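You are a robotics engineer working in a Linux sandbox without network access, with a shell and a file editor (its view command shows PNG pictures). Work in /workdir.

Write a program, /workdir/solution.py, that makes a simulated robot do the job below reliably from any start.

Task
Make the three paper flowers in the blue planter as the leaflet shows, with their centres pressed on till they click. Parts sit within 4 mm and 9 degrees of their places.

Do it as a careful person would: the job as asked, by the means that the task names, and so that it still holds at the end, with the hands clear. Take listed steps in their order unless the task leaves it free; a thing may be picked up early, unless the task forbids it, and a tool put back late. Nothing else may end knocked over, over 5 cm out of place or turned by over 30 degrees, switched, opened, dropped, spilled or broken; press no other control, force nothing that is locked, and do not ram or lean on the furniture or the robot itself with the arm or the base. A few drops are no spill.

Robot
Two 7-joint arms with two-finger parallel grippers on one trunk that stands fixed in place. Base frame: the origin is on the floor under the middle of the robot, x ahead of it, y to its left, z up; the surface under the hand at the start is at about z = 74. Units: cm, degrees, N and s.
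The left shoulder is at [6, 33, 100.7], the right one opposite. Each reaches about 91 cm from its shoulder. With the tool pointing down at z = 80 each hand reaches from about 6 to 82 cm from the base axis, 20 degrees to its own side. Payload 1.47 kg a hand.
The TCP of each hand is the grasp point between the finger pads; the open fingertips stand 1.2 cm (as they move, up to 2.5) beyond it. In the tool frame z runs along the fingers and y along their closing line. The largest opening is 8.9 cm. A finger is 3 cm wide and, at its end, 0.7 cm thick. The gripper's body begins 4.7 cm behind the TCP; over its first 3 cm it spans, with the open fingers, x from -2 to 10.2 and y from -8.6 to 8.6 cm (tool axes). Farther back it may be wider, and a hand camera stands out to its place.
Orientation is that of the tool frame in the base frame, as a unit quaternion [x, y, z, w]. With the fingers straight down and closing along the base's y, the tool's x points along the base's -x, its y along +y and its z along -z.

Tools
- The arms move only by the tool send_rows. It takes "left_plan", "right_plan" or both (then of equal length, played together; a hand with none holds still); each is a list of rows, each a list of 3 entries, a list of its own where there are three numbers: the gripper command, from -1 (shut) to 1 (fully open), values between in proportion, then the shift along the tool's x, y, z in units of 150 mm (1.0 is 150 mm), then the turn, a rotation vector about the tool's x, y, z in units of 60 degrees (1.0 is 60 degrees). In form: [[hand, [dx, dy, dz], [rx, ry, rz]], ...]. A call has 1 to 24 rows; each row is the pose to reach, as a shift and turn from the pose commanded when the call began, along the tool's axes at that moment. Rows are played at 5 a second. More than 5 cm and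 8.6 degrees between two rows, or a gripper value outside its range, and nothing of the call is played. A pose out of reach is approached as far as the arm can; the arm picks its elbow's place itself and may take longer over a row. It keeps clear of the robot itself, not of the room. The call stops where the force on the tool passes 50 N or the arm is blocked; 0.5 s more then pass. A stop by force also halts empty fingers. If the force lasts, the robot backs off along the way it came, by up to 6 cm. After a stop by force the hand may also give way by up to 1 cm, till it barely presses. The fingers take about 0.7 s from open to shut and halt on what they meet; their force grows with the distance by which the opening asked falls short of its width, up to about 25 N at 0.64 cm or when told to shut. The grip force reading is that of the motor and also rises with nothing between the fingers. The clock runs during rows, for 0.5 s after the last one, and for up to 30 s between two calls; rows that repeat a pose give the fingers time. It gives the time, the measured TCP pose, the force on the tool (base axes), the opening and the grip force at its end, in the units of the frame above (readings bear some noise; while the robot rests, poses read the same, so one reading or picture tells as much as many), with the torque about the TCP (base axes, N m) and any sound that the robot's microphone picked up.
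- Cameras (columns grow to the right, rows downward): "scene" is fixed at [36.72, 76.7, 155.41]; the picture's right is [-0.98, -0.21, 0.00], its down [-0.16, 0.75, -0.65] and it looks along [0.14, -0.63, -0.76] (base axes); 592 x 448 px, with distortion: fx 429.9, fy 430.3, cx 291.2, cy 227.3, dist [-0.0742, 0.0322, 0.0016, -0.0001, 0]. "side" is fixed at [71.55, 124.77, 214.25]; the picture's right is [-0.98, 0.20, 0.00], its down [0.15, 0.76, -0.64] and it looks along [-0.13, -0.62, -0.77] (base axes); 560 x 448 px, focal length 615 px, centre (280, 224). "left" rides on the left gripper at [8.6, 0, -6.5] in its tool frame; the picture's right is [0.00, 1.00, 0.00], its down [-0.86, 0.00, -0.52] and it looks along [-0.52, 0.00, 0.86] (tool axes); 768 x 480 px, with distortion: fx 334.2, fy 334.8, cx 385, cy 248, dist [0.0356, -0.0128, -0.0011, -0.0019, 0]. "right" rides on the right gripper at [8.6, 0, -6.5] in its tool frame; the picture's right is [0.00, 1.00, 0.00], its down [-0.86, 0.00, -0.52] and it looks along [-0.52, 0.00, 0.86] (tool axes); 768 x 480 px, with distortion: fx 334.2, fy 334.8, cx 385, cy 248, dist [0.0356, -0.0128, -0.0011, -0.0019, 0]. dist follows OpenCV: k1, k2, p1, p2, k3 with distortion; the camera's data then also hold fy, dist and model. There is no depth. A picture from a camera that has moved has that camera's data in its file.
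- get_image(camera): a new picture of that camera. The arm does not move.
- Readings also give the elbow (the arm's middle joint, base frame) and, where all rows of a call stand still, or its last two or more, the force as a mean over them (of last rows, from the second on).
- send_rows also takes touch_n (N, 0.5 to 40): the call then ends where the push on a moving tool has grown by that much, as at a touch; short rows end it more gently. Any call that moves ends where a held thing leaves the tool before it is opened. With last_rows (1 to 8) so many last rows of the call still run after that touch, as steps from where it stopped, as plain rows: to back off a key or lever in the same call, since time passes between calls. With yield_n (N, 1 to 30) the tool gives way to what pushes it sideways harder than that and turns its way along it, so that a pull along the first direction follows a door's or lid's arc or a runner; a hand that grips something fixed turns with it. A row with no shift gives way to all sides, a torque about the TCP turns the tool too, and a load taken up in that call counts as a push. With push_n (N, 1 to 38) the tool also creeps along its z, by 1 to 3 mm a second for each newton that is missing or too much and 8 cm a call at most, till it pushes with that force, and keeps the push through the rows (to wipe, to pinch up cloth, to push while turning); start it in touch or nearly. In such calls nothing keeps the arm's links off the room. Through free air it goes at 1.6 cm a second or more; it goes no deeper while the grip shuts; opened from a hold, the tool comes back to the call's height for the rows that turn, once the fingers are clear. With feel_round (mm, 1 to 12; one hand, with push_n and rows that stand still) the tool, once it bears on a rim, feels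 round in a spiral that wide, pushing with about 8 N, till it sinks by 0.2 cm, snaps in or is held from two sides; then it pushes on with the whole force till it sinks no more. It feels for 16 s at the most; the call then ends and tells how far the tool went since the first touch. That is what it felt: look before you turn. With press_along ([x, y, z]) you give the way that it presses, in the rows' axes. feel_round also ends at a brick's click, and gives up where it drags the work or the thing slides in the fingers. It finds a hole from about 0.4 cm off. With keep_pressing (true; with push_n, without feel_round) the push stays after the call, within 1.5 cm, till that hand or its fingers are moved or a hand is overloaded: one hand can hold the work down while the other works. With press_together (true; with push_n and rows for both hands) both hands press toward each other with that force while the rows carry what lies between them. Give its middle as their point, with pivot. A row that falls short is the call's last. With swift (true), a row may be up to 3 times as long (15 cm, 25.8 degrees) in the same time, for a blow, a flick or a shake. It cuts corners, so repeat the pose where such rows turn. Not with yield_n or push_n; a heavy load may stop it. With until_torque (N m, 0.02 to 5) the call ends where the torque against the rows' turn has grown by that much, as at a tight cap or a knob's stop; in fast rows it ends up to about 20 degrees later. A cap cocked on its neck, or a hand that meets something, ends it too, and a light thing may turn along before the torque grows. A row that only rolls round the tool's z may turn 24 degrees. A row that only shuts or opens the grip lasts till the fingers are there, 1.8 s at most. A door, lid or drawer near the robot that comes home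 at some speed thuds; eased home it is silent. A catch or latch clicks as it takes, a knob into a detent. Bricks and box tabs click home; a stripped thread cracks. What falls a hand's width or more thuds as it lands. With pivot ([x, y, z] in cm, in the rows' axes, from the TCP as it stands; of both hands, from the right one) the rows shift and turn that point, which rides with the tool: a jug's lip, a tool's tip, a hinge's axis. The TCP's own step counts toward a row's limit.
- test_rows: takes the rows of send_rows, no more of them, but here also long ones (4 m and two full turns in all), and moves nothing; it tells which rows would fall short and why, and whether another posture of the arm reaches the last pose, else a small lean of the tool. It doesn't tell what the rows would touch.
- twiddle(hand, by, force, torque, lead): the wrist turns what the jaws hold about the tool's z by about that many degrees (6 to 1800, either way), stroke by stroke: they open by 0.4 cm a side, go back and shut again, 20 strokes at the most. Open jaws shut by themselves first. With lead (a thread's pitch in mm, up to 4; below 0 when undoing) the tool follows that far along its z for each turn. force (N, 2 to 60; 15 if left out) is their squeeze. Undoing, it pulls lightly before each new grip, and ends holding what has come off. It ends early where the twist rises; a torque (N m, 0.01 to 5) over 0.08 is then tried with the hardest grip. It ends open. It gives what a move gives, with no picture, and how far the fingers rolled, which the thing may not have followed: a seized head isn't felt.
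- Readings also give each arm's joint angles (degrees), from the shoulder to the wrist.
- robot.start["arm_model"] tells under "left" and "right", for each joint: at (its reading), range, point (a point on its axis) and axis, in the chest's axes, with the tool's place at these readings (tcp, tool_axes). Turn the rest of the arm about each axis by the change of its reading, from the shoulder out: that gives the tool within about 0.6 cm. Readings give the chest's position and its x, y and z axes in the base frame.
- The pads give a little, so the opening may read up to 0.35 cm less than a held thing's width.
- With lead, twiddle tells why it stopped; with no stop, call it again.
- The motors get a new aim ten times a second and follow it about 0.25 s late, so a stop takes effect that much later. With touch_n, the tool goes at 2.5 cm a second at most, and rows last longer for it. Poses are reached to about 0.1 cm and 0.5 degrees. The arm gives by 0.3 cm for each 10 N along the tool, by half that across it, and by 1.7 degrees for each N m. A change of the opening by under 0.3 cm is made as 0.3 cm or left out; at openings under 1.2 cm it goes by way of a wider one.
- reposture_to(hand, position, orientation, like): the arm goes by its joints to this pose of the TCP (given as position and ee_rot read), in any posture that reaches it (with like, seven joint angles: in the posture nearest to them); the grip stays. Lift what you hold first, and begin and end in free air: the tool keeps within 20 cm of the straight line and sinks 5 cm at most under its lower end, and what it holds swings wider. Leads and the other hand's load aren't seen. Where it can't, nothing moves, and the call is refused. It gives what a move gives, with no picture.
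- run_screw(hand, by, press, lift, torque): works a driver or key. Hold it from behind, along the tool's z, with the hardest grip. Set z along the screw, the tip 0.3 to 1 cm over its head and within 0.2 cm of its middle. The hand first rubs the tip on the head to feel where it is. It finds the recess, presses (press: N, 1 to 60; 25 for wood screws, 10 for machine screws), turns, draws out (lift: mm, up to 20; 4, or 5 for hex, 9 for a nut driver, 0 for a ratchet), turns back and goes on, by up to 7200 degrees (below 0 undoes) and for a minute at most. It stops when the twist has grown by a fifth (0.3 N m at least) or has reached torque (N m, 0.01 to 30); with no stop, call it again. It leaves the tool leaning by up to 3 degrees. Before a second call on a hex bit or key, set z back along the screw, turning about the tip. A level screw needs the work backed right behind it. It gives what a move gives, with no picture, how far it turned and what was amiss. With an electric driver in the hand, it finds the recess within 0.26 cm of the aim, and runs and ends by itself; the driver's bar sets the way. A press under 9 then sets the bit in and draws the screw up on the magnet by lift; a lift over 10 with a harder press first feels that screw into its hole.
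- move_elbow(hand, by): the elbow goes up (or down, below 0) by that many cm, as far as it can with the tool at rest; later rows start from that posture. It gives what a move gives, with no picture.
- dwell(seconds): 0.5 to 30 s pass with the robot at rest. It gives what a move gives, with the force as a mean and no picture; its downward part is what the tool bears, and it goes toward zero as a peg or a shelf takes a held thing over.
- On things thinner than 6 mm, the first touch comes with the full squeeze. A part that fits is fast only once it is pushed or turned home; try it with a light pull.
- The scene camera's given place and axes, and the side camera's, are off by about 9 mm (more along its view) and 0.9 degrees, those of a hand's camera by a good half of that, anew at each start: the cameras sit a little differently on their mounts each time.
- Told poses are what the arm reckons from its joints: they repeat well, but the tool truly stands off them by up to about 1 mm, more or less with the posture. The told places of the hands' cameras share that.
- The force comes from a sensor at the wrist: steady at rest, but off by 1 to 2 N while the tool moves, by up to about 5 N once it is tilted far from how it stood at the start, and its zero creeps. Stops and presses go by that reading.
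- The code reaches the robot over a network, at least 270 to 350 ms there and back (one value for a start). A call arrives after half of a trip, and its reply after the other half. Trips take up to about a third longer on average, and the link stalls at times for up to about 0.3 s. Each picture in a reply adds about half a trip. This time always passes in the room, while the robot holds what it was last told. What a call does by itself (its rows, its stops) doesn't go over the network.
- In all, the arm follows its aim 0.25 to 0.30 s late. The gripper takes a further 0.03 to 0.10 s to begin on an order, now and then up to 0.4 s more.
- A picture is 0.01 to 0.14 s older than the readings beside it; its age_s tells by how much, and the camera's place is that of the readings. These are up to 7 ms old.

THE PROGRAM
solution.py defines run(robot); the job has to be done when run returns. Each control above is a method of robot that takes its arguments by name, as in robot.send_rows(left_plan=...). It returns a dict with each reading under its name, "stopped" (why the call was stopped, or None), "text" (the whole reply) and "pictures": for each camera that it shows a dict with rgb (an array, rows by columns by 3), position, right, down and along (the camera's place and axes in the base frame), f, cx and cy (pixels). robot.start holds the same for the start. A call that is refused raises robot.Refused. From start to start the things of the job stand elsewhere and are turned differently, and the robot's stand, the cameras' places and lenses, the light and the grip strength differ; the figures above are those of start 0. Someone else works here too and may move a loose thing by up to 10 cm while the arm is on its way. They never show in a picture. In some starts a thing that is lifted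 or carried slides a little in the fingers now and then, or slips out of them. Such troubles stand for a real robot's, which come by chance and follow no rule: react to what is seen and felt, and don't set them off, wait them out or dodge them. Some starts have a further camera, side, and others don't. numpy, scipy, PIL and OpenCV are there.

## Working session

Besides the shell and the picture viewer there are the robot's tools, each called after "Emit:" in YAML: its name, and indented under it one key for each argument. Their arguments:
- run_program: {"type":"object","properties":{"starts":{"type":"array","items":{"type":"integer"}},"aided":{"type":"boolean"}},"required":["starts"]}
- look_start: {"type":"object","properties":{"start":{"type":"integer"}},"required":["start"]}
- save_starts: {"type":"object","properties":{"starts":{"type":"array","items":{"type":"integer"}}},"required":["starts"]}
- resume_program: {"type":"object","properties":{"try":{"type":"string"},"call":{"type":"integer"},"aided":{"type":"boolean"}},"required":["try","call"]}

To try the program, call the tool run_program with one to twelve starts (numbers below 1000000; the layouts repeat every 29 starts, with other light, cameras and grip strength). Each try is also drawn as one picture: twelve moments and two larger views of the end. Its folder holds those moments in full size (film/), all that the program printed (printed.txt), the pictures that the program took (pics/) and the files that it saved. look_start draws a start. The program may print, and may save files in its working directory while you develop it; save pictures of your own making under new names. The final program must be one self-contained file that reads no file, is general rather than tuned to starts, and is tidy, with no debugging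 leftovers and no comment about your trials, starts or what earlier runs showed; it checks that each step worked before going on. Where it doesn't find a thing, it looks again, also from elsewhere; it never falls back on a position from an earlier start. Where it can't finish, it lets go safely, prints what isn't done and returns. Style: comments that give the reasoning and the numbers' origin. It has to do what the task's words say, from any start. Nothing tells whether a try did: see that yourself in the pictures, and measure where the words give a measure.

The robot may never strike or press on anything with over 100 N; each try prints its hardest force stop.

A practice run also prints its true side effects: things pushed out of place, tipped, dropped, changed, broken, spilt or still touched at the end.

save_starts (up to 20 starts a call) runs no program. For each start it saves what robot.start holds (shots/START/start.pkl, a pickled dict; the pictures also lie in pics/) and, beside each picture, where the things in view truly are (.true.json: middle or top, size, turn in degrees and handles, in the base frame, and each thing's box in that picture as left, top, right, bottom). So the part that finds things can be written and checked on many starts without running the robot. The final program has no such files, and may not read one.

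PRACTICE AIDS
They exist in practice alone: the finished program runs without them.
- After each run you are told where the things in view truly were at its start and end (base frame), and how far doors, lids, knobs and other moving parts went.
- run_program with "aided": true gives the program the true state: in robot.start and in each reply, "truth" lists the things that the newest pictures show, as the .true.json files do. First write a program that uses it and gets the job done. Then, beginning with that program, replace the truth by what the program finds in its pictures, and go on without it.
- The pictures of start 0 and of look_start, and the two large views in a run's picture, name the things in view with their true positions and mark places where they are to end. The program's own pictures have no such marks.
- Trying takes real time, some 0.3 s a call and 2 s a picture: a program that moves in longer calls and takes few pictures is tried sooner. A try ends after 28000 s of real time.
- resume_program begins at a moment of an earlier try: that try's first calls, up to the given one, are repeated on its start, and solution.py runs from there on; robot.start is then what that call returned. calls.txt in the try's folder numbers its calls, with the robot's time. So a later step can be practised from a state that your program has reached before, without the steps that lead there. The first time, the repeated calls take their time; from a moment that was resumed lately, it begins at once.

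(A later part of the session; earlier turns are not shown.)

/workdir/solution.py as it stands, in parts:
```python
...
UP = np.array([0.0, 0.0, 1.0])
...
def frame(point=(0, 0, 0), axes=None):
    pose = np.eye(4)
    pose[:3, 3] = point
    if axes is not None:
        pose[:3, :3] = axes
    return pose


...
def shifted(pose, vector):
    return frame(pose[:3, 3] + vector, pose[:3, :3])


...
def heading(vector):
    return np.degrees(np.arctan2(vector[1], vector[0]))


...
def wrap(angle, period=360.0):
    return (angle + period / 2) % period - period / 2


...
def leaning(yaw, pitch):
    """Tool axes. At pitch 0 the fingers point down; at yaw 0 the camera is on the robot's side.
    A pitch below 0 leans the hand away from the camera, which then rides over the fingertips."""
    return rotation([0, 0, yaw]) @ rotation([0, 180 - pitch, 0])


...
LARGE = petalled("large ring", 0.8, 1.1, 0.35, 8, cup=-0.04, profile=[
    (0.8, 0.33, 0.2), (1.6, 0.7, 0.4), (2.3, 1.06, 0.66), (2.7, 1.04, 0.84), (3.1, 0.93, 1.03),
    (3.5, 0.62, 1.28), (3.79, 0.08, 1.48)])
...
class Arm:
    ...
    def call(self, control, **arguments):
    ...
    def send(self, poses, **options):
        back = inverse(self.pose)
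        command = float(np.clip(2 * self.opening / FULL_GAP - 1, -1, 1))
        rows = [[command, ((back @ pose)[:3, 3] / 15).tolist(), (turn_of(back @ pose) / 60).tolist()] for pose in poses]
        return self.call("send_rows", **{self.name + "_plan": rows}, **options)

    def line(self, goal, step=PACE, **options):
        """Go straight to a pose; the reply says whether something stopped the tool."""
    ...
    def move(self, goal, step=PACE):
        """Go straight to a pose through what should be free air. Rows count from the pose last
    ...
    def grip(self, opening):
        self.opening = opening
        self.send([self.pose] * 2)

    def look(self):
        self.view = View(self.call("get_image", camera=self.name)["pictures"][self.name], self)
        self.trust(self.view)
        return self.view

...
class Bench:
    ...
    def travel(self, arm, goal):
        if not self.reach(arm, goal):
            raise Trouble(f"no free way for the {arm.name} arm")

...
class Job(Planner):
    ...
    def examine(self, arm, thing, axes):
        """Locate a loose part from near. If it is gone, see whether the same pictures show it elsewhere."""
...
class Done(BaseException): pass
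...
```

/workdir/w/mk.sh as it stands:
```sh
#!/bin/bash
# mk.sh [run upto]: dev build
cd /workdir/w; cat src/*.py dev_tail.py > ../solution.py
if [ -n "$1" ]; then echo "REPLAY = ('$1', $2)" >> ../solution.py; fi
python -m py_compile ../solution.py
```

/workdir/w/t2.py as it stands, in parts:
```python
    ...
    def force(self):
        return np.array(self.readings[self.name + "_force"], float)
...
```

```bash
cd /workdir/w; cat t_cap.py; echo ------; cat t_more.py; echo ------; cat dev_tail.py; echo -----; cat t_drop.py; ls ../runs | tail -20
```

```text
_add0 = Job.add
def _a(b, *a):
    for t in b.things: t.capsized = t.kind in (LARGE, SMALL) and t.tilt > 135
    return _add0(b, *a)
Job.add = _a
------

_mf0 = Job.make_flowers
def _mf(self):
    n = sum(u.flower is not None for u in self.things); tasks = self.tasks
    def some():
        if sum(u.flower is not None for u in self.things) > n + MORE: raise Done()
        return tasks()
    self.tasks = some
    _mf0(self)
Job.make_flowers = _mf
Job.stand_back = lambda self: None
------


# ---- dev only
import pickle, time, traceback, os, glob
np.set_printoptions(precision=2, suppress=True, linewidth=170)
REPLAY = None
JOINTS = lambda kw: next((np.round(r[kw.get('hand', 'left') + '_joint angles']) for n, k, r in ROBOT.log[::-1] if n != 'get_image'), '')
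Arm.force = property(lambda s: np.array(s.readings[s.name + '_force'], float))
class Done(BaseException): pass
class Rec:
    """records replies"""
    def __init__(s, robot, n=0, start=None):
        s._r = robot; s.log = []; s.n = s.n0 = n; s.start = start or robot.start; s.snaps = []; s.rooms = []
        s.Refused = robot.Refused if robot else type('Refused', (Exception,), {})
    def __getattr__(s, name):
        def g(**kw):
            if s._r is None: raise Done()
            s.n += 1
            try: r = getattr(s._r, name)(**kw)
            except s.Refused as e:
                s.n -= 1; print('   [%d] REFUSED' % s.n, name, str(e)[:200], np.round(kw.get('like', 0)), JOINTS(kw)); raise
            q = dict(r)
            if r.get('pictures'): q['pictures'] = {c: {k: v for k, v in p.items() if k != 'rgb'} for c, p in r['pictures'].items()}
            s.log.append((name, kw, q))
            odd = [l for l in r['text'].split('\n') if l and not l.startswith(('left_', 'right_', 'chest', 'clock', 'truth', 'stopped'))]
            if odd and name != 'get_image' and any('leant' in l or 'heard' in l or 'short' in l for l in odd): print('   [%d]' % s.n, name, [l[:130] for l in odd][:3])
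            if r.get('stopped') and 'as much as was asked' not in r['stopped']: print('   [%d] STOP' % s.n, name, r['stopped'][:150])
            return r
        return g
    def save(s):
        pickle.dump(dict(start=s.start, log=s.log, n0=s.n0, snaps=s.snaps, rooms=s.rooms, base=REPLAY), open('rec.pkl', 'wb'))
KINDS = {k.name: k for k in (PLANTER, SOCKET, HOLE, SHORT, TALL, LEAF, LARGE, SMALL, CENTRE)}
def _td(t): return copy.deepcopy(dict(vars(t), kind=t.kind.name))
def _dt(d):
    t = Thing(KINDS[d['kind']], d['colour'], d['pose']); vars(t).update(copy.deepcopy(d), kind=t.kind, pose=rigid(d['pose'])); return t
def snap(b, what, thing=None, views=(), **more):
    ix = lambda t: next((i for i, u in enumerate(b.things) if u is t), None)
    if not ROBOT.rooms or ROBOT.rooms[-1] is not b.room: ROBOT.rooms.append(b.room)
    ROBOT.snaps.append(dict(what=what, n=ROBOT.n, things=[_td(t) for t in b.things], planter=_td(b.planter), room=len(ROBOT.rooms) - 1,
        readings={k: v for k, v in b.arms[0].readings.items() if k not in ('pictures', 'arm_model')},
        arms=[copy.deepcopy(dict({k: v for k, v in vars(a).items() if k not in ('robot', 'readings', 'view', 'load')}, load=ix(a.load))) for a in b.arms],
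        thing=None if thing is None else ix(thing) if ix(thing) is not None else _td(thing),
        views=[(getattr(v, 'n', 0), v.arm.name, v.gap, ix(v.load), v.hold) for v in views], more=copy.deepcopy(more)))
def restore(R, S, robot):
    b = Job(robot); b.things = [_dt(d) for d in S['things']]; b.room = R['rooms'][S['room']]
    b.planter = b.things[0] if b.things else _dt(S['planter']); b.arms[0].readings.update(S['readings'])
    for a, d in zip(b.arms, S['arms']):
        lim = a.limits; vars(a).update(d); a.limits = lim; a.hold = a.hold if a.hold is None else rigid(a.hold); a.grasped = a.hold if a.grasped is None else a.grasped; a.load = None if d['load'] is None else b.things[d['load']]
    A = {a.name: a for a in b.arms}; views = []
    for n, name, gap, load, hold in S['views']:
        v = View(rgb(R['log'][n - R['n0'] - 1][2]['pictures'][name]) if n else R['start']['pictures'][name], A[name]); v.n = n
        v.gap, v.load, v.hold = gap, None if load is None else b.things[load], hold; views.append(v)
    t = S['thing']
    return b, None if t is None else b.things[t] if isinstance(t, int) else _dt(t), views
_vinit = View.__init__
def _vi(self, *a):
    _vinit(self, *a); self.n = ROBOT.n
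View.__init__ = _vi
def before(cls, name, pre):
    f = getattr(cls, name)
    def g(self, *a, **k):
        pre(self, *a, **k); return f(self, *a, **k)
    setattr(cls, name, g)
before(Bench, 'refine', lambda b, t, views, spread, joint=None: snap(b, 'refine', t, views, spread=spread, joint=joint))
before(Bench, 'find_parts', lambda b, views: snap(b, 'find_parts', None, views))
before(Bench, 'map_room', lambda b, views: snap(b, 'map_room', None, views))
before(Bench, 'calibrate', lambda b, arm, views: snap(b, 'calibrate', None, views, arm=arm.name))
before(Job, 'add', lambda b, *a: snap(b, 'add'))
before(Job, 'press', lambda b, *a: snap(b, 'add'))
before(Job, 'fetch', lambda b, t, along, g: snap(b, 'fetch', t, along=along))
before(Job, 'mount', lambda b, arm, along, k: snap(b, 'mount', arm.load, along=along))
def load_rec(d):
    d = glob.glob(f'/workdir/runs/{d}')[0]; R = pickle.load(open(d + '/rec.pkl', 'rb'))
    files = [f for f in sorted(glob.glob(d + '/pics/*.png'), key=lambda f: int(os.path.basename(f).split('_')[0])) if not os.path.basename(f).startswith('000_')]
    k = len(files) - sum(len(r.get('pictures') or {}) for _, _, r in R['log'])
    for name, kw, r in R['log']:
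        if isinstance(r, dict) and r.get('pictures'):
            for c, p in r['pictures'].items():
                if 'file' not in p: p['file'] = files[k]; assert c in files[k]; k += 1
    return R
def rgb(p):
    if 'rgb' not in p: p['rgb'] = cv2.imread(p['file'])[:, :, ::-1].copy()
    return p
TN = {'planter': 'flower planter', 'large ring': 'large petal ring', 'small ring': 'small petal ring', 'centre': 'flower centre'}
def cmp(t, T):
    c = [u for u in T or [] if u['name'] == TN.get(t.kind.name, t.kind.name)]
    s = f"{str(t):17} {t.pose[:3,3].round(2)} y{heading(t.pose[:,0]):.0f} t{t.tilt:.0f} mf {getattr(t,'misfit',0):.2f}"
    if not c: return s
    m = apply(t.pose, UP * c[0]['size'][2] / 2); u = min(c, key=lambda u: norm(m - u['centre']))
    dy = wrap(heading(t.pose[:, 0]) - u['yaw'], 360 / t.kind.folds) if t.kind.folds else 0
    return s + f" | err {m-u['centre']} yaw {dy:.0f} tilt {u['tilt']}"
def trace(cls, name, after):
    f = getattr(cls, name)
    def g(self, *a, **k):
        r = f(self, *a, **k)
        s = after(self, r, *a, **k)
        if s: print('[%d] %s: %s' % (ROBOT.n, name, s))
        return r
    setattr(cls, name, g)
TR = lambda b: b.arms[0].readings.get('truth')
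SURVEYED = [False]
def _survey(b, r):
    SURVEYED[0] = True
    return '\n' + '\n'.join('     ' + cmp(t, TR(b)) for t in b.things if t.kind is not SOCKET) + f'\n room {len(b.room)} clock {b.arms[0].readings["clock"]}'
trace(Bench, 'survey', _survey)
trace(Bench, 'calibrate', lambda b, r, arm, views: f'{arm.name} {r} n {len(views)} mount {arm.mount[:3,3]} {turn_of(arm.mount)} off {arm.offset[2]:.2f} {cmp(b.planter, TR(b))}')
trace(Bench, 'refine', lambda b, r, t, views, *a: SURVEYED[0] and f'{len(views)}v {"" if r else "FAILED "}{cmp(t, TR(b))}')
trace(Planner, 'dragging', lambda b, r, t: f'{r[0].name} {r[1][:3,3]} {r[1][:3,2]} {r[2]}')
trace(Planner, 'obstacle', lambda b, r, t: str(r))
trace(Planner, 'choose', lambda b, r, t, *a: r and f'{t} {t.middle[:2].round(0)} cost {r[0]:.1f} {r[1].name} {r[2:4]} {r.berth is not None}')
trace(Job, 'take', lambda b, r, t, arm, yaw, pitch: f'gap {arm.gap} above plan {arm.pose[2,3]-grasp_pose(t,yaw,pitch)[2,3]:.2f} F {arm.force}')
trace(Job, 'check_hold', lambda b, r, arm, *a: f'waist {apply(arm.hold, waist(arm.load.kind))} lean {lean(arm.hold):.1f} roll {np.degrees(arm.hold[1,2]):.1f} gap {arm.gap}')
trace(Job, 'find_way_in', lambda b, r, arm, along, *a: f'entry {r[0]} less hole {(r[0]-b.hole(along))[:2]} axis {r[1]}')
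trace(Job, 'slide', lambda b, r, arm, start, axis, depth: f'gone {r:.2f}/{depth:.2f} F {arm.force}')
trace(Job, 'inspect', lambda b, r, arm, t, *a: f'{t} errors {np.array(b.errors(t))} clock {arm.readings["clock"]} cpu {time.process_time():.0f}\n')
trace(Job, 'review', lambda b, r, along: str([np.round(b.errors(t), 1).tolist() for t in b.flower(along)]))
trace(Job, 'press', lambda b, r, along: f'clicked {b.flower(along)[-1].clicked}')
trace(Job, 'lay_down', lambda b, r, arm: 'done')
trace(Job, 'fell_home', lambda b, r, *a: str(r))
trace(Bench, 'follow_planter', lambda b, r, *a: f'{r} {cmp(b.planter, TR(b))}')
trace(Bench, 'make_out', lambda b, r, t, views: SURVEYED[0] and f'{r} {cmp(t, TR(b))}')
before(Job, 'adjust', lambda b, t: (snap(b, 'add'), print('Adjusting', t, np.array(b.errors(t)))))
before(Bench, 'make_out', lambda b, t, views: snap(b, 'make_out', t, views))
before(Job, 'move_aside', lambda b, t: (snap(b, 'add'), print('Aside', t, t.middle)))
COUNT = collections.Counter()
def _add(b, kind, colour, along):
    COUNT[kind, along] += 1
    if COUNT[kind, along] > 7: raise Done()
before(Job, 'add', _add)
_run = run
def run(robot):
    global ROBOT, Job
    ROBOT = Rec(robot)
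    if REPLAY:
        R = load_rec(REPLAY[0]); S = [S for S in R['snaps'] if S['n'] == REPLAY[1] and S['what'] in ('add', 'mount', 'fetch')][0]
        ROBOT = Rec(robot, S['n'], R['start']); job = restore(R, S, ROBOT)[0]; job.arms[0].readings.update(robot.start)
        job.survey = lambda: None; SURVEYED[0] = True; Job = lambda robot: job
    import sys, io; out = sys.stdout; sys.stdout = io.StringIO()
    try: _run(ROBOT)
    except Done: print('cut short')
    except Exception: traceback.print_exc(file=__import__('sys').stdout)
    print('calls', ROBOT.n, 'cpu %.0f' % time.process_time())
    ROBOT.save(); text = sys.stdout.getvalue(); sys.stdout = out; open('log.txt', 'w').write(text)
    print('\n'.join(l[:75] for l in text.split('\n') if l.startswith(('Trying', 'Aside', 'Adjust', 'Cannot', 'The ', 'Giving', 'Not done', 'Done', 'cut', 'calls', 'Traceback')))[-400:])
-----

_mf0 = Job.make_flowers
def _mf(self):
    arm = [a for a in self.arms if a.load][0]; t = arm.load; n = sum(u.flower is not None for u in self.things)
    x, y, z, yaw, pitch = DROP
    axes = leaning(yaw, pitch)
    self.travel(arm, frame(np.array([x, y, z]) - axes @ apply(arm.hold, t.kind.middle), axes))
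    print('DROPPING', t, t.middle, t.tilt)
    arm.grip(4); arm.send([arm.pose] * 6); self.rise(arm, 8); arm.grip(0); self.dropped(arm)
    tasks = self.tasks
    def some():
        if sum(u.flower is not None for u in self.things) > n + MORE: raise Done()
        return tasks()
    self.tasks = some
    _mf0(self)
Job.make_flowers = _mf
Job.stand_back = lambda self: None
035_start17
036_start29
036_start33
036_start39
036_start40
036_start42
036_start45
036_start53
036_start54
037_start42
038_start17
039_start17
040_start17
041_start17
042_start17
043_start17
044_start17
045_start17
046_start17
047_start17
```

```bash
cd /workdir/w; cat t_x.py | head -120; echo; cat ../runs/045*/printed.txt | head -60; diff -r src src_bak5 | head -150
```

```text
def _mf(self):
    t = [u for u in self.things if u.kind is LARGE and u.tilt > 135][0]; arm = self.arms[1]
    for inner, off, need in ((3.0, 0, 4), (2.85, 0, 4), (2.7, 0, 4), (3.0, 5, 4), (3.0, 0, 99)):
        arm.grip(2.7); y0 = 149
        self.examine(arm, t, leaning(y0, 0))
        yaw = y0 + wrap(heading(t.pose[:, 0]) - y0, 45); axes = leaning(yaw, 0)
        pose = frame(t.middle * [1, 1, 0] + UP * TABLE - axes @ (-1.5 - inner, 0, 2.5), leaning(yaw + off, 0))
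        self.travel(arm, shifted(pose, 4 * UP)); arm.look(); arm.line(shifted(pose, 1.3 * UP), 0.3, touch_n=2)
        arm.line(shifted(pose, -0.6 * UP), 0.1, touch_n=2); s = 'touch %.2f' % (arm.pose - pose)[2, 3]
        arm.move(shifted(arm.pose, 0.15 * UP))
        for o in (2.1, 1.8, 1.5, 1.2) if need < 50 else (0,):
            arm.grip(o); s += f" {o}:{arm.gap}/{arm.squeeze}/{arm.force[2]}"
            if arm.squeeze > need: break
        print(inner, off, s)
        r = arm.line(shifted(arm.pose, 3 * UP), 0.4); r = arm.send([arm.pose] * 24); r = arm.send([arm.pose] * 24)
        print('   lifted', arm.gap, arm.squeeze, [(u['centre'], u['tilt']) for u in arm.call('get_image', camera='scene')['truth'] if u['name'] == 'large petal ring' and u['centre'][1] < 15])
        arm.line(shifted(pose, 0.2 * UP), 0.3, touch_n=2); arm.grip(2.7); arm.move(shifted(arm.pose, 6 * UP))
    raise Done()
Job.make_flowers = _mf
Job.stand_back = lambda self: None

Giving up: no free way for the left arm.
Not done: the first end flower lacks its pink large ring; the first end flo
calls 378 cpu 4
diff -r src/b_parts.py src_bak5/b_parts.py
97d96
<         self.capsized = False  # whether it is a ring found upside down, which shows no hub to hold it by
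105,109d103
< 
<     @property
<     def width(self):
<         """Its size between the fingers: across the hub, or else from notch to notch between its petals."""
<         return 2 * self.kind.span - 1.4 if self.capsized else 2 * self.kind.radius
diff -r src/c_vision.py src_bak5/c_vision.py
118,120d117
<     def frames(self, points):
<         return np.all(np.abs(self.project(points) - self.size / 2) < self.size / 2, axis=-1)
< 
diff -r src/d_arm.py src_bak5/d_arm.py
5,7c5
< REACH = 64.7          # shoulder to wrist: 64.9 at full stretch
< BENT = 46.0           # with the elbow straighter than this the arm moves badly, so that is a last resort
< PACE = 1.3            # cm a row: a stop comes 0.3 s late, and a blow at this pace stays well under 100 N
---
> REACH = 63.5          # shoulder to wrist: 64.9 at full stretch, where the arm moves badly
47,48c45,46
<     def squeeze(self):
<         return float(self.readings[self.name + "_grasp_force"])
---
>     def force(self):
>         return np.array(self.readings[self.name + "_force"], float)
115c113
<     def line(self, goal, step=PACE, **options):
---
>     def line(self, goal, step=2.5, **options):
120c118
<             count = int(max(norm(way[:3, 3]) / step, norm(turn_of(way)) / 4)) + 1
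---
>             count = int(max(norm(way[:3, 3]) / step, norm(turn_of(way)) / 6)) + 1
125c123
<     def move(self, goal, step=PACE):
---
>     def move(self, goal, step=2.5):
154c152
<         self.send([self.pose] * 2)
---
>         return self.send([self.pose] * 2)
diff -r src/e_motion.py src_bak5/e_motion.py
83c83
<         return joints is not None and joints[3] > BENT and self.room(pose, joints) > least
---
>         return joints is not None and self.room(pose, joints) > least
100c100
<                 if solved is not None and solved[3] > min(joints[3], BENT) and self.room(higher, solved) > least:
---
>                 if solved is not None and self.room(higher, solved) > least:
140c140
<         if joints is None or self.room(goal, joints) < -0.3:
---
>         if joints is None:
diff -r src/f_bench.py src_bak5/f_bench.py
47,48c47,48
<         """Whether the load is gone: the fingers have shut fully or, from a light hold, press on nothing."""
<         if arm.load is None or (arm.squeeze > 0.6 if arm.load.capsized else arm.gap > 0.25):
---
>         """Whether the load is gone: the fingers are told to shut, and do so only then."""
>         if arm.load is None or arm.gap > 0.25:
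193c193,194
<         patches = self.patches(thing, [view for view in views if view.frames(thing.middle)], **options)
---
>         views = [view for view in views if np.all(np.abs(view.project(thing.middle) - view.centre) < view.size / 2)]
>         patches = self.patches(thing, views, **options)
199c200
<             shown = min((drawn * weight).sum(), 1.3 * seen) / (drawn.sum() + 1) * patch.view.frames(thing.cloud).mean()
---
>             shown = min((drawn * weight).sum(), 1.3 * seen) / (drawn.sum() + 1)
220d220
<         thing.capsized = kind in (LARGE, SMALL) and thing.tilt > 135
235c235
<         """Refine the pose of a part that rests on the table, or of a stem that stands on its board."""
---
>         """Refine the pose of a part that rests on the table."""
237c237
<         return self.refine(thing, views, spread, frame(thing.middle)) and not (thing.sunk and abs(thing.pose[2, 3] - TABLE - BOARD) > 1)
---
>         return self.refine(thing, views, spread, frame(thing.middle))
276d275
<         options = []
280c279,281
<             patches = self.best_patches(stem, views, 6, margin=1.0, cell=0.1)
---
>             patches = self.best_patches(stem, views, 5, margin=1.0, cell=0.1)
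>             if len(patches) < 2:
>                 continue
282c283
<             for kind in STEMS if len(patches) > 1 else ():
---
>             for kind in STEMS:
286,292c287,289
<             options += [(cost / sum(found[1] for found in fits), stem, kind, fitted, patches) for fitted, cost, kind in fits]
<         # The stem whose length is plainest gets its name first; a doubtful one takes the name that is left.
<         for doubt, stem, kind, fitted, patches in sorted(options, key=lambda option: option[0]):
<             if doubt < 0.6 and stem not in self.things and self.missing(kind, "green"):
<                 stem.kind, stem.pose = kind, fitted
<                 if self.locate(stem, [patch.view for patch in patches]):
<                     self.things += [stem, Thing(SOCKET, "wood", frame(stem.pose[:3, 3]))]
---
>             stem.pose, _, stem.kind = min(fits, key=lambda found: found[1])
>             if self.missing(stem.kind, "green") and self.locate(stem, [patch.view for patch in patches]):
>                 self.things += [stem, Thing(SOCKET, "wood", frame(stem.pose[:3, 3]))]
diff -r src/g_grasp.py src_bak5/g_grasp.py
22c22
< def opening_for(thing):
---
> def opening_for(kind):
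24c24
<     return thing.width + (1.9 if thing.kind in STEMS else 1.1 if thing.kind is CENTRE or thing.capsized else 0.6)
---
>     return 2 * kind.radius + (0.6 if kind.folds else 1.9 if kind in STEMS else 1.1)
44,45d43
<     if thing.capsized:   # flat pads would ride up its petals, so their corners go into two notches
<         return frame((*point[:2], floor) - axes @ (-1.5, 0, fingertip(thing.width)), axes)
51,52c49,50
<     # corner would stand out below it afterwards. For that, only the top 6 mm of an upturned hub are held.
<     point = apply(thing.pose, UP * 0.58) if thing.tilt > 135 else point + 0.2 * axes[:, 2]
---
>     # corner would stand out below it afterwards. For that, only the top 4 mm of an upturned hub are held.
>     point = apply(thing.pose, UP * 0.43) if thing.tilt > 135 else point + 0.2 * axes[:, 2]
70c68
< def resting_pitch(thing, hold):
---
> def resting_pitch(kind, hold):
73c71
<     if thing.kind in STEMS:   # it would not stay standing, so it is laid flat
---
>     if kind in STEMS:   # it would not stay standing, so it is laid flat
75,76d72
<     if thing.capsized:        # on edge, its weight is on the side of its foot, on to which it then falls
<         return 48, 87
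78c74
<     if thing.kind is CENTRE and 35 < abs(left) < 85:   # from there it would tumble over, but on its side it stays put
---
>     if kind is CENTRE and 35 < abs(left) < 85:   # from there it would tumble over, but on its side it stays put
87c83
<     if skew > 20 or thing.capsized and abs(wrap(heading(closing) - 180 / kind.folds, 360 / kind.folds)) > 7.5:
---
>     if skew > 20:
116c112
<         room, elbow = 3.0, BENT
---
>         room = np.inf
121c117
<             room, elbow = min(room, clearance(arm, pose, joints, gap, cloud, mate, load)), min(elbow, joints[3])
---
```

```bash
cd /workdir/w; for n in 039 040 041 042 043 044 045 046 047; do echo "== $n"; grep -v -e refine -e 'REFUSED' ../runs/${n}_start17/log.txt | cut -c1-210 | head -22; done
```

```text
== 039
DROPPING pink large ring [ 39.94 -11.97  87.99] 115.12143604635625
   [310] send_rows ["right joints allow a turn about the tool's z of: [160.0, -190.0]", 'heard: thud']
The pink large ring slipped from the fingers.
[318] fell_home: False
[331] make_out: True pink large ring   [40.06 -1.65 75.55] y14 t180 mf 0.01 | err [-0.05  0.15  0.1 ] yaw -0 tilt 180
[331] choose: pink large ring [40. -2.] cost 41.7 left (75, 32) False
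[336] choose: pink large ring [40. -2.] cost 41.6 left (75, 32) False
Trying again: the fingers did not get hold of the pink large ring.
[343] choose: pink large ring [40. -2.] cost 41.6 right (285, 32) False
[350] choose: pink large ring [40. -2.] cost 41.7 right (285, 32) False
Trying again: the fingers did not get hold of the pink large ring.
[357] choose: pink large ring [61. 31.] cost 3.3 left (135, -25) True
[364] find_way_in: entry [49.71 -5.6  88.8 ] less hole [0.12 0.21] axis [0.02 0.02 1.  ]
[372] choose: pink large ring [61. 31.] cost 3.3 left (135, -25) True
[378] take: gap 1.6 above plan 0.03 F [-0.5  0.3  0.2]
[380] check_hold: waist [-1.16  0.06  2.27] lean -25.1 roll -0.1 gap 1.6
[384] check_hold: waist [-1.14  0.09  2.25] lean -25.4 roll -0.1 gap 1.6
[386] check_hold: waist [-1.16  0.09  2.25] lean -25.2 roll -0.0 gap 1.6
[390] slide: gone 3.07/3.10 F [-0.3  0.8  1.3]
[396] inspect: pink large ring errors [-0.03  0.2   0.04] clock 773.9 cpu 39

cut short
== 040
touch True [-0.03 -0.07 -0.11] [-0.3  0.7  0. ]
gap 7.33 0.1 [-0.3  0.  -0.2] [([40.1, -1.8, 74.7], 180)]
lifted 32 7.33 [([40.1, -1.8, 74.7], 180)]
after [([40.1, -1.8, 74.7], 180)]
touch True [ 0.02 -0.01 -0.13] [-0.3  0.4 -0.1]
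gap 7.36 0.7 [-1.2 -1.   2. ] [([40.1, -1.8, 74.7], 180)]
lifted 18 7.33 [([40.1, -1.8, 74.7], 180)]
after [([40.1, -1.8, 74.7], 180)]
touch True [-0.02  0.01 -0.17] [-0.3  0.7  0.2]
gap 7.33 3.0 [-1.6  1.6  2.8] [([40.0, -1.7, 74.8], 180)]
lifted 0 7.28 [([40.0, -1.7, 79.6], 180)]
after []
cut short
calls 393 cpu 3
== 041
[331] choose: pink large ring [40. -2.] cost 40.0 left (15, 0) False
[340] choose: pink large ring [40. -2.] cost 40.1 left (15, 0) False
[350] take: gap 7.36 above plan 0.06 F [0.2 0.1 1.9]
   [351] STOP send_rows stopped in row 3 (left hand): the held thing left the tool; the commanded pose is now the measured one
Trying again: the left arm was stopped: stopped in row 3 (left hand): the held thing left the tool; the commanded pose is now the measured one.
Trying again: no room to lay down the pink large ring.
Trying again: no room to lay down the pink large ring.
Trying again: no room to lay down the pink large ring.
Trying again: no room to lay down the pink large ring.
Trying again: no room to lay down the pink large ring.
Trying again: no room to lay down the pink large ring.
Trying again: no room to lay down the pink large ring.
Trying again: no room to lay down the pink large ring.
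Trying again: no room to lay down the pink large ring.
Trying again: no room to lay down the pink large ring.
Trying again: no room to lay down the pink large ring.
Trying again: no room to lay down the pink large ring.
Trying again: no room to lay down the pink large ring.
Trying again: no room to lay down the pink large ring.
Trying again: no room to lay down the pink large ring.
Trying again: no room to lay down the pink large ring.
Trying again: no room to lay down the pink large ring.
== 042
0.15 0.03 0 gap 7.24 2.8 [-0.7  0.5  2.4] 75.84
   [348] STOP send_rows stopped in row 3 (left hand): the held thing left the tool; the commanded pose is now the measured one
   lifted 7.12 0.2
   [368] STOP send_rows stopped in row 2 (left hand): the held thing left the tool; the commanded pose is now the measured one
0.4 0.03 0 gap 7.16 0.6 [-0.4  0.1  2.6] 75.96
   lifted 6.89 0.1
0.15 -0.05 0 gap 7.33 3.3 [0.1 1.  2.1] 75.79
   [390] STOP send_rows stopped in row 4 (left hand): the held thing left the tool; the commanded pose is now the measured one
   lifted 7.16 0.0
0.4 -0.05 0 gap 7.07 1.6 [-0.1  0.   2.9] 75.99
   lifted 6.95 0.2
0.4 0.03 7 gap 7.07 1.5 [-1.1  0.8  2.3] 76.01
   lifted 7.0 0.0
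   [452] STOP send_rows stopped in row 2 (left hand): the held thing left the tool; the commanded pose is now the measured one
0.7 0.03 0 gap 6.68 0.4 [-0.1  1.   1.2] 76.26
   lifted 6.68 0.0
0.55 0 22.5 gap 6.83 3.2 [-0.8  0.5  1.2] 75.8
   lifted 6.8 1.9
   [497] STOP send_rows stopped in row 2 (left hand): the held thing left the tool; the commanded pose is now the measured one
0.75 0 22.5 gap 6.72 1.4 [-0.6  0.6 -0.1] 75.88
   lifted 6.68 0.1
cut short
== 043
0.2 0  7.1:7.36/15.9/37.0
   [348] STOP send_rows stopped in row 4 (left hand): the held thing left the tool; the commanded pose is now the measured one
   lifted 7.07 0.4 [([40.1, -1.8, 74.7], 180)]
0.1 0.2  7.1:7.96/23.6/43.9
   [371] STOP send_rows stopped in row 6 (left hand): the held thing left the tool; the commanded pose is now the measured one
   lifted 7.07 0.2 [([40.1, -1.8, 74.7], 180)]
   [375] STOP send_rows stopped in row 3 (left hand): the force on the tool passed its limit at 51 N (the readings are from after the stop); the commanded pose is now the mea
Giving up: the left arm was stopped: stopped in row 3 (left hand): the force on the tool passed its limit at 51 N (the readings are from after the stop); the commanded pose is now the measured one.
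Not done: the first end flower lacks its pink large ring; the first end flower lacks its white small ring; the first end flower lacks its yellow centre; the other end flower lacks its pink large ring; the other
calls 375 cpu 2
== 044
0.2 0  7.1:7.12/0.1/-0.2 6.8:6.83/0.1/-0.2 6.5:6.53/0.0/0.0 6.2:6.24/0.0/-0.3 5.9:5.92/3.1/1.2 5.6:5.68/2.3/6.1
   [350] STOP send_rows stopped in row 3 (left hand): the held thing left the tool; the commanded pose is now the measured one
   lifted 5.47 0.0 []
   [372] STOP send_rows stopped in row 2 (left hand): the held thing left the tool; the commanded pose is now the measured one
   [373] STOP send_rows stopped in row 2 (left hand): the held thing left the tool; the commanded pose is now the measured one
0.1 0.2  7.1:7.07/0.1/-0.3 6.8:6.8/0.0/0.0 6.5:6.48/0.3/0.0 6.2:6.21/0.0/0.5 5.9:6.0/0.3/0.7 5.6:5.59/8.0/1.0
   lifted 5.64 2.0 [([40.1, -2.1, 78.7], 180)]
   [400] STOP send_rows stopped in row 2 (left hand): the held thing left the tool; the commanded pose is now the measured one
0.35 0.2  7.1:7.16/0.0/-0.2 6.8:6.77/0.1/0.0 6.5:6.44/0.0/-0.1 6.2:6.15/0.0/-0.3 5.9:5.85/0.2/-0.3 5.6:5.59/0.8/2.0
   lifted 5.53 0.0 [([40.1, -2.2, 74.7], 180)]
cut short
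calls 407 cpu 3
== 045
   [346] STOP send_rows stopped in row 2 (left hand): the held thing left the tool; the commanded pose is now the measured one
-45 0 touch -0.17 6.3:6.27/1.1/0.6 6.0:6.09/2.4/1.4
   lifted 6.04 2.0
-45 0 touch -0.18 6.3:6.32/0.5/0.6 6.0:5.71/17.6/11.5
   [367] STOP send_rows stopped in row 3 (left hand): the held thing left the tool; the commanded pose is now the measured one
   lifted 5.97 1.4
Giving up: no free way for the left arm.
Not done: the first end flower lacks its pink large ring; the first end flower lacks its white small ring; the first end flower lacks its yellow centre; the other end flower lacks its pink large ring; the other
calls 378 cpu 4
== 046
[331] choose: pink large ring [40. -2.] cost 41.3 left (210, -45) False
[336] choose: pink large ring [40. -2.] cost 41.4 left (210, -45) False
   [344] STOP send_rows stopped in row 2 (left hand): the held thing left the tool; the commanded pose is now the measured one
[344] take: gap 6.0 above plan 0.45 F [-0.5  0.2  2.8]
The pink large ring slipped from the fingers.
Trying again: the hand is empty.
[350] fell_home: False
[362] make_out: True pink large ring   [40.17 -1.82 75.55] y15 t180 mf 0.01 | err [-0.03  0.08  0.1 ] yaw 0 tilt 180
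[362] choose: pink large ring [40. -2.] cost 41.3 left (180, -45) False
[367] choose: pink large ring [40. -2.] cost 41.4 left (180, -45) False
[374] take: gap 6.48 above plan 0.16 F [-0.4  1.   3.1]
   [375] STOP send_rows stopped in row 3 (left hand): the held thing left the tool; the commanded pose is now the measured one
Trying again: the left arm was stopped: stopped in row 3 (left hand): the held thing left the tool; the commanded pose is now the measured one.
The pink large ring slipped from the fingers.
[380] fell_home: False
[392] make_out: True pink large ring   [40.21 -2.07 75.48] y14 t180 mf 0.01 | err [-0.09  0.03  0.03] yaw 0 tilt 180
[392] choose: pink large ring [40. -2.] cost 41.4 left (210, -45) False
[397] choose: pink large ring [40. -2.] cost 41.4 left (210, -45) False
[404] take: gap 6.39 above plan 0.23 F [-0.4 -0.1  2.4]
The pink large ring slipped from the fingers.
Trying again: the hand is empty.
[410] fell_home: False
== 047
3.0 0 touch 0.10 2.1:2.04/0.0/0.1 1.8:1.77/0.2/-0.2 1.5:1.48/0.0/-0.3 1.2:1.16/0.0/0.1
   lifted 1.16 0.0 []
2.85 0 touch -0.01 2.1:2.07/0.0/-0.2 1.8:1.77/0.0/-0.2 1.5:1.48/0.0/-0.3 1.2:1.16/0.1/-0.4
   lifted 1.16 0.1 [([39.0, -1.2, 74.7], 180)]
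2.7 0 touch 0.52 2.1:2.07/0.1/-0.3 1.8:1.77/0.0/-0.2 1.5:1.48/0.0/0.1 1.2:1.04/0.1/0.0
   lifted 1.04 0.1 [([38.9, -1.2, 74.7], 180)]
3.0 5 touch 1.42 2.1:2.12/0.1/-0.4 1.8:1.84/0.2/-0.4 1.5:1.51/0.0/-0.3 1.2:1.24/0.1/-0.2
   lifted 1.24 0.2 []
3.0 0 touch -0.06 0:0.0/20.3/0.0
   lifted 0.0 20.7 []
cut short
calls 450 cpu 5
```

```bash
cd /workdir/w; cat > t_x.py <<'EOF'

def _mf(self):
    t = [u for u in self.things if u.kind is LARGE and u.tilt > 135][0]; arm = self.arms[1]
    for pitch, op, up in ((0, 2.0, 0.0), (-38, 2.0, 0.0), (-38, 1.9, 0.05), (-55, 1.9, 0.0)):
        arm.grip(op); y0 = 165
        self.examine(arm, t, leaning(y0, 0))
        yaw = y0 + wrap(heading(t.pose[:, 0]) + 22.5 - y0, 45); axes = leaning(yaw, pitch)
        foot = t.pose[:3, 3]
        pose = frame(foot - axes @ (-1.4 if pitch else 0, 0, 2.5), axes)
        self.travel(arm, shifted(pose, 4 * UP)); arm.look(); arm.line(shifted(pose, 0.8 * UP), 0.3, touch_n=2)
        arm.line(shifted(pose, -0.8 * UP), 0.05, touch_n=2); s = 'touch %.2f' % (arm.pose - pose)[2, 3]
        if up: arm.move(shifted(arm.pose, up * UP))
        arm.grip(0); s += f" {arm.gap}/{arm.squeeze}/{arm.force[2]}"
        print(pitch, op, s)
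        r = arm.line(shifted(arm.pose, 3 * UP), 0.4); r = arm.send([arm.pose] * 12)
        print('   lifted', arm.gap, arm.squeeze, [(u['centre'], u['tilt']) for u in arm.call('get_image', camera='scene')['truth'] if u['name'] == 'large petal ring' and u['centre'][1] < 15])
        arm.line(shifted(pose, 0.1 * UP), 0.2, touch_n=2); arm.grip(2.7); arm.move(shifted(arm.pose, 6 * UP))
    raise Done()
Job.make_flowers = _mf
Job.stand_back = lambda self: None
EOF
./mk.sh 039_start17 331; cat t_x.py >> ../solution.py
```

```text
(no output)
```

Emit:
resume_program:
  try: "039_start17"
  call: 331
  aided: true

```text
start 17: the program ran to its end; ended at 767 s after 71 calls; force stops 0; side effects: none; picture: runs/048_start17/film.png
truly, at the start (base frame, cm): flower planter middle [50.3, 3.1, 76.3], turned -94.0 degrees; short stem middle [49.9, 23.5, 81.6], turned 90.0 degrees; leaf pair middle [55.6, -32.0, 75.5], turned 176.0 degrees; large petal ring middle [37.3, 25.6, 74.7], turned 13.0 degrees; small petal ring middle [54.6, -22.7, 75.4], turned -103.0 degrees; tall stem middle [71.1, 23.5, 83.6], turned 90.0 degrees; leaf pair middle [67.1, -49.6, 74.7], turned -10.0 degrees; large petal ring middle [71.1, 34.5, 75.5], turned 90.0 degrees; small petal ring middle [39.9, -28.1, 74.6], turned 28.0 degrees; short stem middle [60.5, 23.5, 81.6], turned 90.0 degrees; leaf pair middle [78.7, -32.1, 74.7], turned -114.0 degrees; large petal ring middle [61.3, 30.7, 75.5], turned -174.0 degrees; small petal ring middle [67.9, -21.5, 75.4], turned -152.0 degrees; flower centre middle [61.7, 0.8, 74.8], turned -80.0 degrees; flower centre middle [61.9, -5.6, 74.8], turned -156.0 degrees; flower centre middle [66.8, 12.1, 74.8], turned -156.0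 degrees
truly, at the end (base frame, cm): flower planter middle [50.3, 3.1, 76.3], turned -94.0 degrees; short stem middle [49.7, -5.7, 82.0], turned 54.0 degrees; leaf pair middle [49.6, -5.7, 81.2], turned -62.0 degrees; large petal ring middle [40.1, -2.0, 74.7], turned 149.0 degrees; small petal ring middle [54.6, -22.7, 75.4], turned -103.0 degrees; tall stem middle [50.3, 3.1, 84.0], turned 36.0 degrees; leaf pair middle [50.8, 11.8, 81.2], turned 123.0 degrees; large petal ring middle [71.1, 34.5, 75.5], turned 90.0 degrees; small petal ring middle [39.9, -28.1, 74.6], turned 28.0 degrees; short stem middle [50.9, 11.8, 82.0], turned 77.0 degrees; leaf pair middle [50.3, 3.1, 81.2], turned -60.0 degrees; large petal ring middle [61.3, 30.7, 75.5], turned -174.0 degrees; small petal ring middle [67.9, -21.5, 75.4], turned -152.0 degrees; flower centre middle [61.7, 0.8, 74.8], turned -80.0 degrees; flower centre middle [61.9, -5.6, 74.8], turned -156.0 degrees; flower centre middle [66.8, 12.1, 74.8], turned -156.0 degrees
cut short
calls 402 cpu 2
```

```bash
cd /workdir/w; grep -v -e refine ../runs/048_start17/log.txt | cut -c1-210 | head -22
```

```text
0 2.0 touch -0.07 0.0/22.3/-0.1
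   lifted 0.0 22.0 []
-38 2.0 touch -0.06 0.0/21.5/2.0
   [364] STOP send_rows stopped in row 3 (left hand): the held thing left the tool; the commanded pose is now the measured one
   lifted 0.0 22.7 [([40.1, -1.9, 74.7], 180)]
-38 1.9 touch -0.09 0.0/22.8/0.1
   lifted 0.0 22.8 []
-55 1.9 touch -0.08 0.0/21.6/1.3
   [397] STOP send_rows stopped in row 3 (left hand): the held thing left the tool; the commanded pose is now the measured one
   lifted 0.0 22.6 [([40.1, -2.0, 74.7], 180)]
cut short
calls 402 cpu 2
```

```bash
cd /workdir/w; cp -r src src_cap; cat ed.py; grep -n -e capsized -e '\.width' -e squeeze -e 'self.shut' -e 'resting_pitch' -e 'opening_for' src/*.py | cut -c1-170
```

```text
def path(f):
    return f if '/' in f or f.startswith('dev') else '/workdir/w/src/'+f+('' if f.endswith('.py') else '.py')
def sub(f,a,b,n=1):
    f=path(f); s=open(f).read(); assert a in s,(f,a); open(f,'w').write(s.replace(a,b,n))
def cut(f,a,b,new):
    f=path(f); s=open(f).read(); i=s.index(a); j=s.index(b,i+1); open(f,'w').write(s[:i]+new+s[j:])
src/b_parts.py:97:        self.capsized = False  # whether it is a ring found upside down, which shows no hub to hold it by
src/b_parts.py:109:        return 2 * self.kind.span - 1.4 if self.capsized else 2 * self.kind.radius
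src/c_vision.py:146:        self.width, self.height = np.maximum(far - self.corner, 2).astype(int)
src/c_vision.py:147:        cells = grid(np.arange(self.height), np.arange(self.width))[..., ::-1]
src/c_vision.py:163:        canvas = np.zeros((3 * self.height, 3 * self.width), np.uint8)
src/c_vision.py:167:        return cv2.resize(canvas, (self.width, self.height), interpolation=cv2.INTER_AREA) / np.float32(255)
src/d_arm.py:47:    def squeeze(self):
src/f_bench.py:48:        if arm.load is None or (arm.squeeze > 0.6 if arm.load.capsized else arm.gap > 0.25):
src/f_bench.py:220:        thing.capsized = kind in (LARGE, SMALL) and thing.tilt > 135
src/g_grasp.py:22:def opening_for(thing):
src/g_grasp.py:24:    return thing.width + (1.9 if thing.kind in STEMS else 1.1 if thing.kind is CENTRE or thing.capsized else 0.6)
src/g_grasp.py:44:    if thing.capsized:   # flat pads would ride up its petals, so their corners go into two notches
src/g_grasp.py:45:        return frame((*point[:2], floor) - axes @ (-1.5, 0, fingertip(thing.width)), axes)
src/g_grasp.py:70:def resting_pitch(thing, hold):
src/g_grasp.py:75:    if thing.capsized:        # on edge, its weight is on the side of its foot, on to which it then falls
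src/g_grasp.py:87:    if skew > 20 or thing.capsized and abs(wrap(heading(closing) - 180 / kind.folds, 360 / kind.folds)) > 7.5:
src/g_grasp.py:134:            cost = self.strain(arm, poses, opening_for(thing), cloud, mate, (kind, hold))
src/g_grasp.py:149:        pitches = ((-45,) if thing.capsized else (PITCHES[0], -45, -30, 0, 15, PITCHES[1]) if thing.tilt > 45
src/g_grasp.py:160:                    cost += self.strain(arm, [pose, over], opening_for(thing), cloud, mate, least=least)
src/g_grasp.py:191:            options = [(detour + resting_pitch(thing, hold)[1] / 3, None)] * (not thing.sunk)
src/g_grasp.py:238:        pitch = resting_pitch(thing, hold)[0]
src/g_grasp.py:248:                cost = self.strain(arm, [pose, shifted(pose, 6 * UP)], opening_for(thing), cloud, load=(thing.kind, hold))
src/h_job.py:47:        arm.grip(opening_for(thing))
src/h_job.py:51:        """Shut the fingers, and tell whether they hold the part. Petals are only squeezed until they bear."""
src/h_job.py:52:        if not thing.capsized:
src/h_job.py:54:            return abs(arm.gap - thing.width) < 0.3
src/h_job.py:56:        arm.move(arm.pose @ frame(UP * (fingertip(arm.gap) - fingertip(thing.width) - 0.08)))
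src/h_job.py:57:        for opening in thing.width + np.arange(0.15, -0.8, -0.3):
src/h_job.py:59:            if arm.squeeze > 1.5:
src/h_job.py:75:            arm.line(shifted(pose, -UP * thing.capsized), 0.1, touch_n=2.0)
src/h_job.py:78:            if self.shut(arm, thing):
src/h_job.py:82:            arm.grip(opening_for(thing))
src/h_job.py:102:                grasp.arm.grip(opening_for(thing))
src/h_job.py:277:            if self.strain(arm, poses, opening_for(thing), cloud[arm], self.mates(thing)) < np.inf:
src/h_job.py:281:        arm.grip(opening_for(thing))
```

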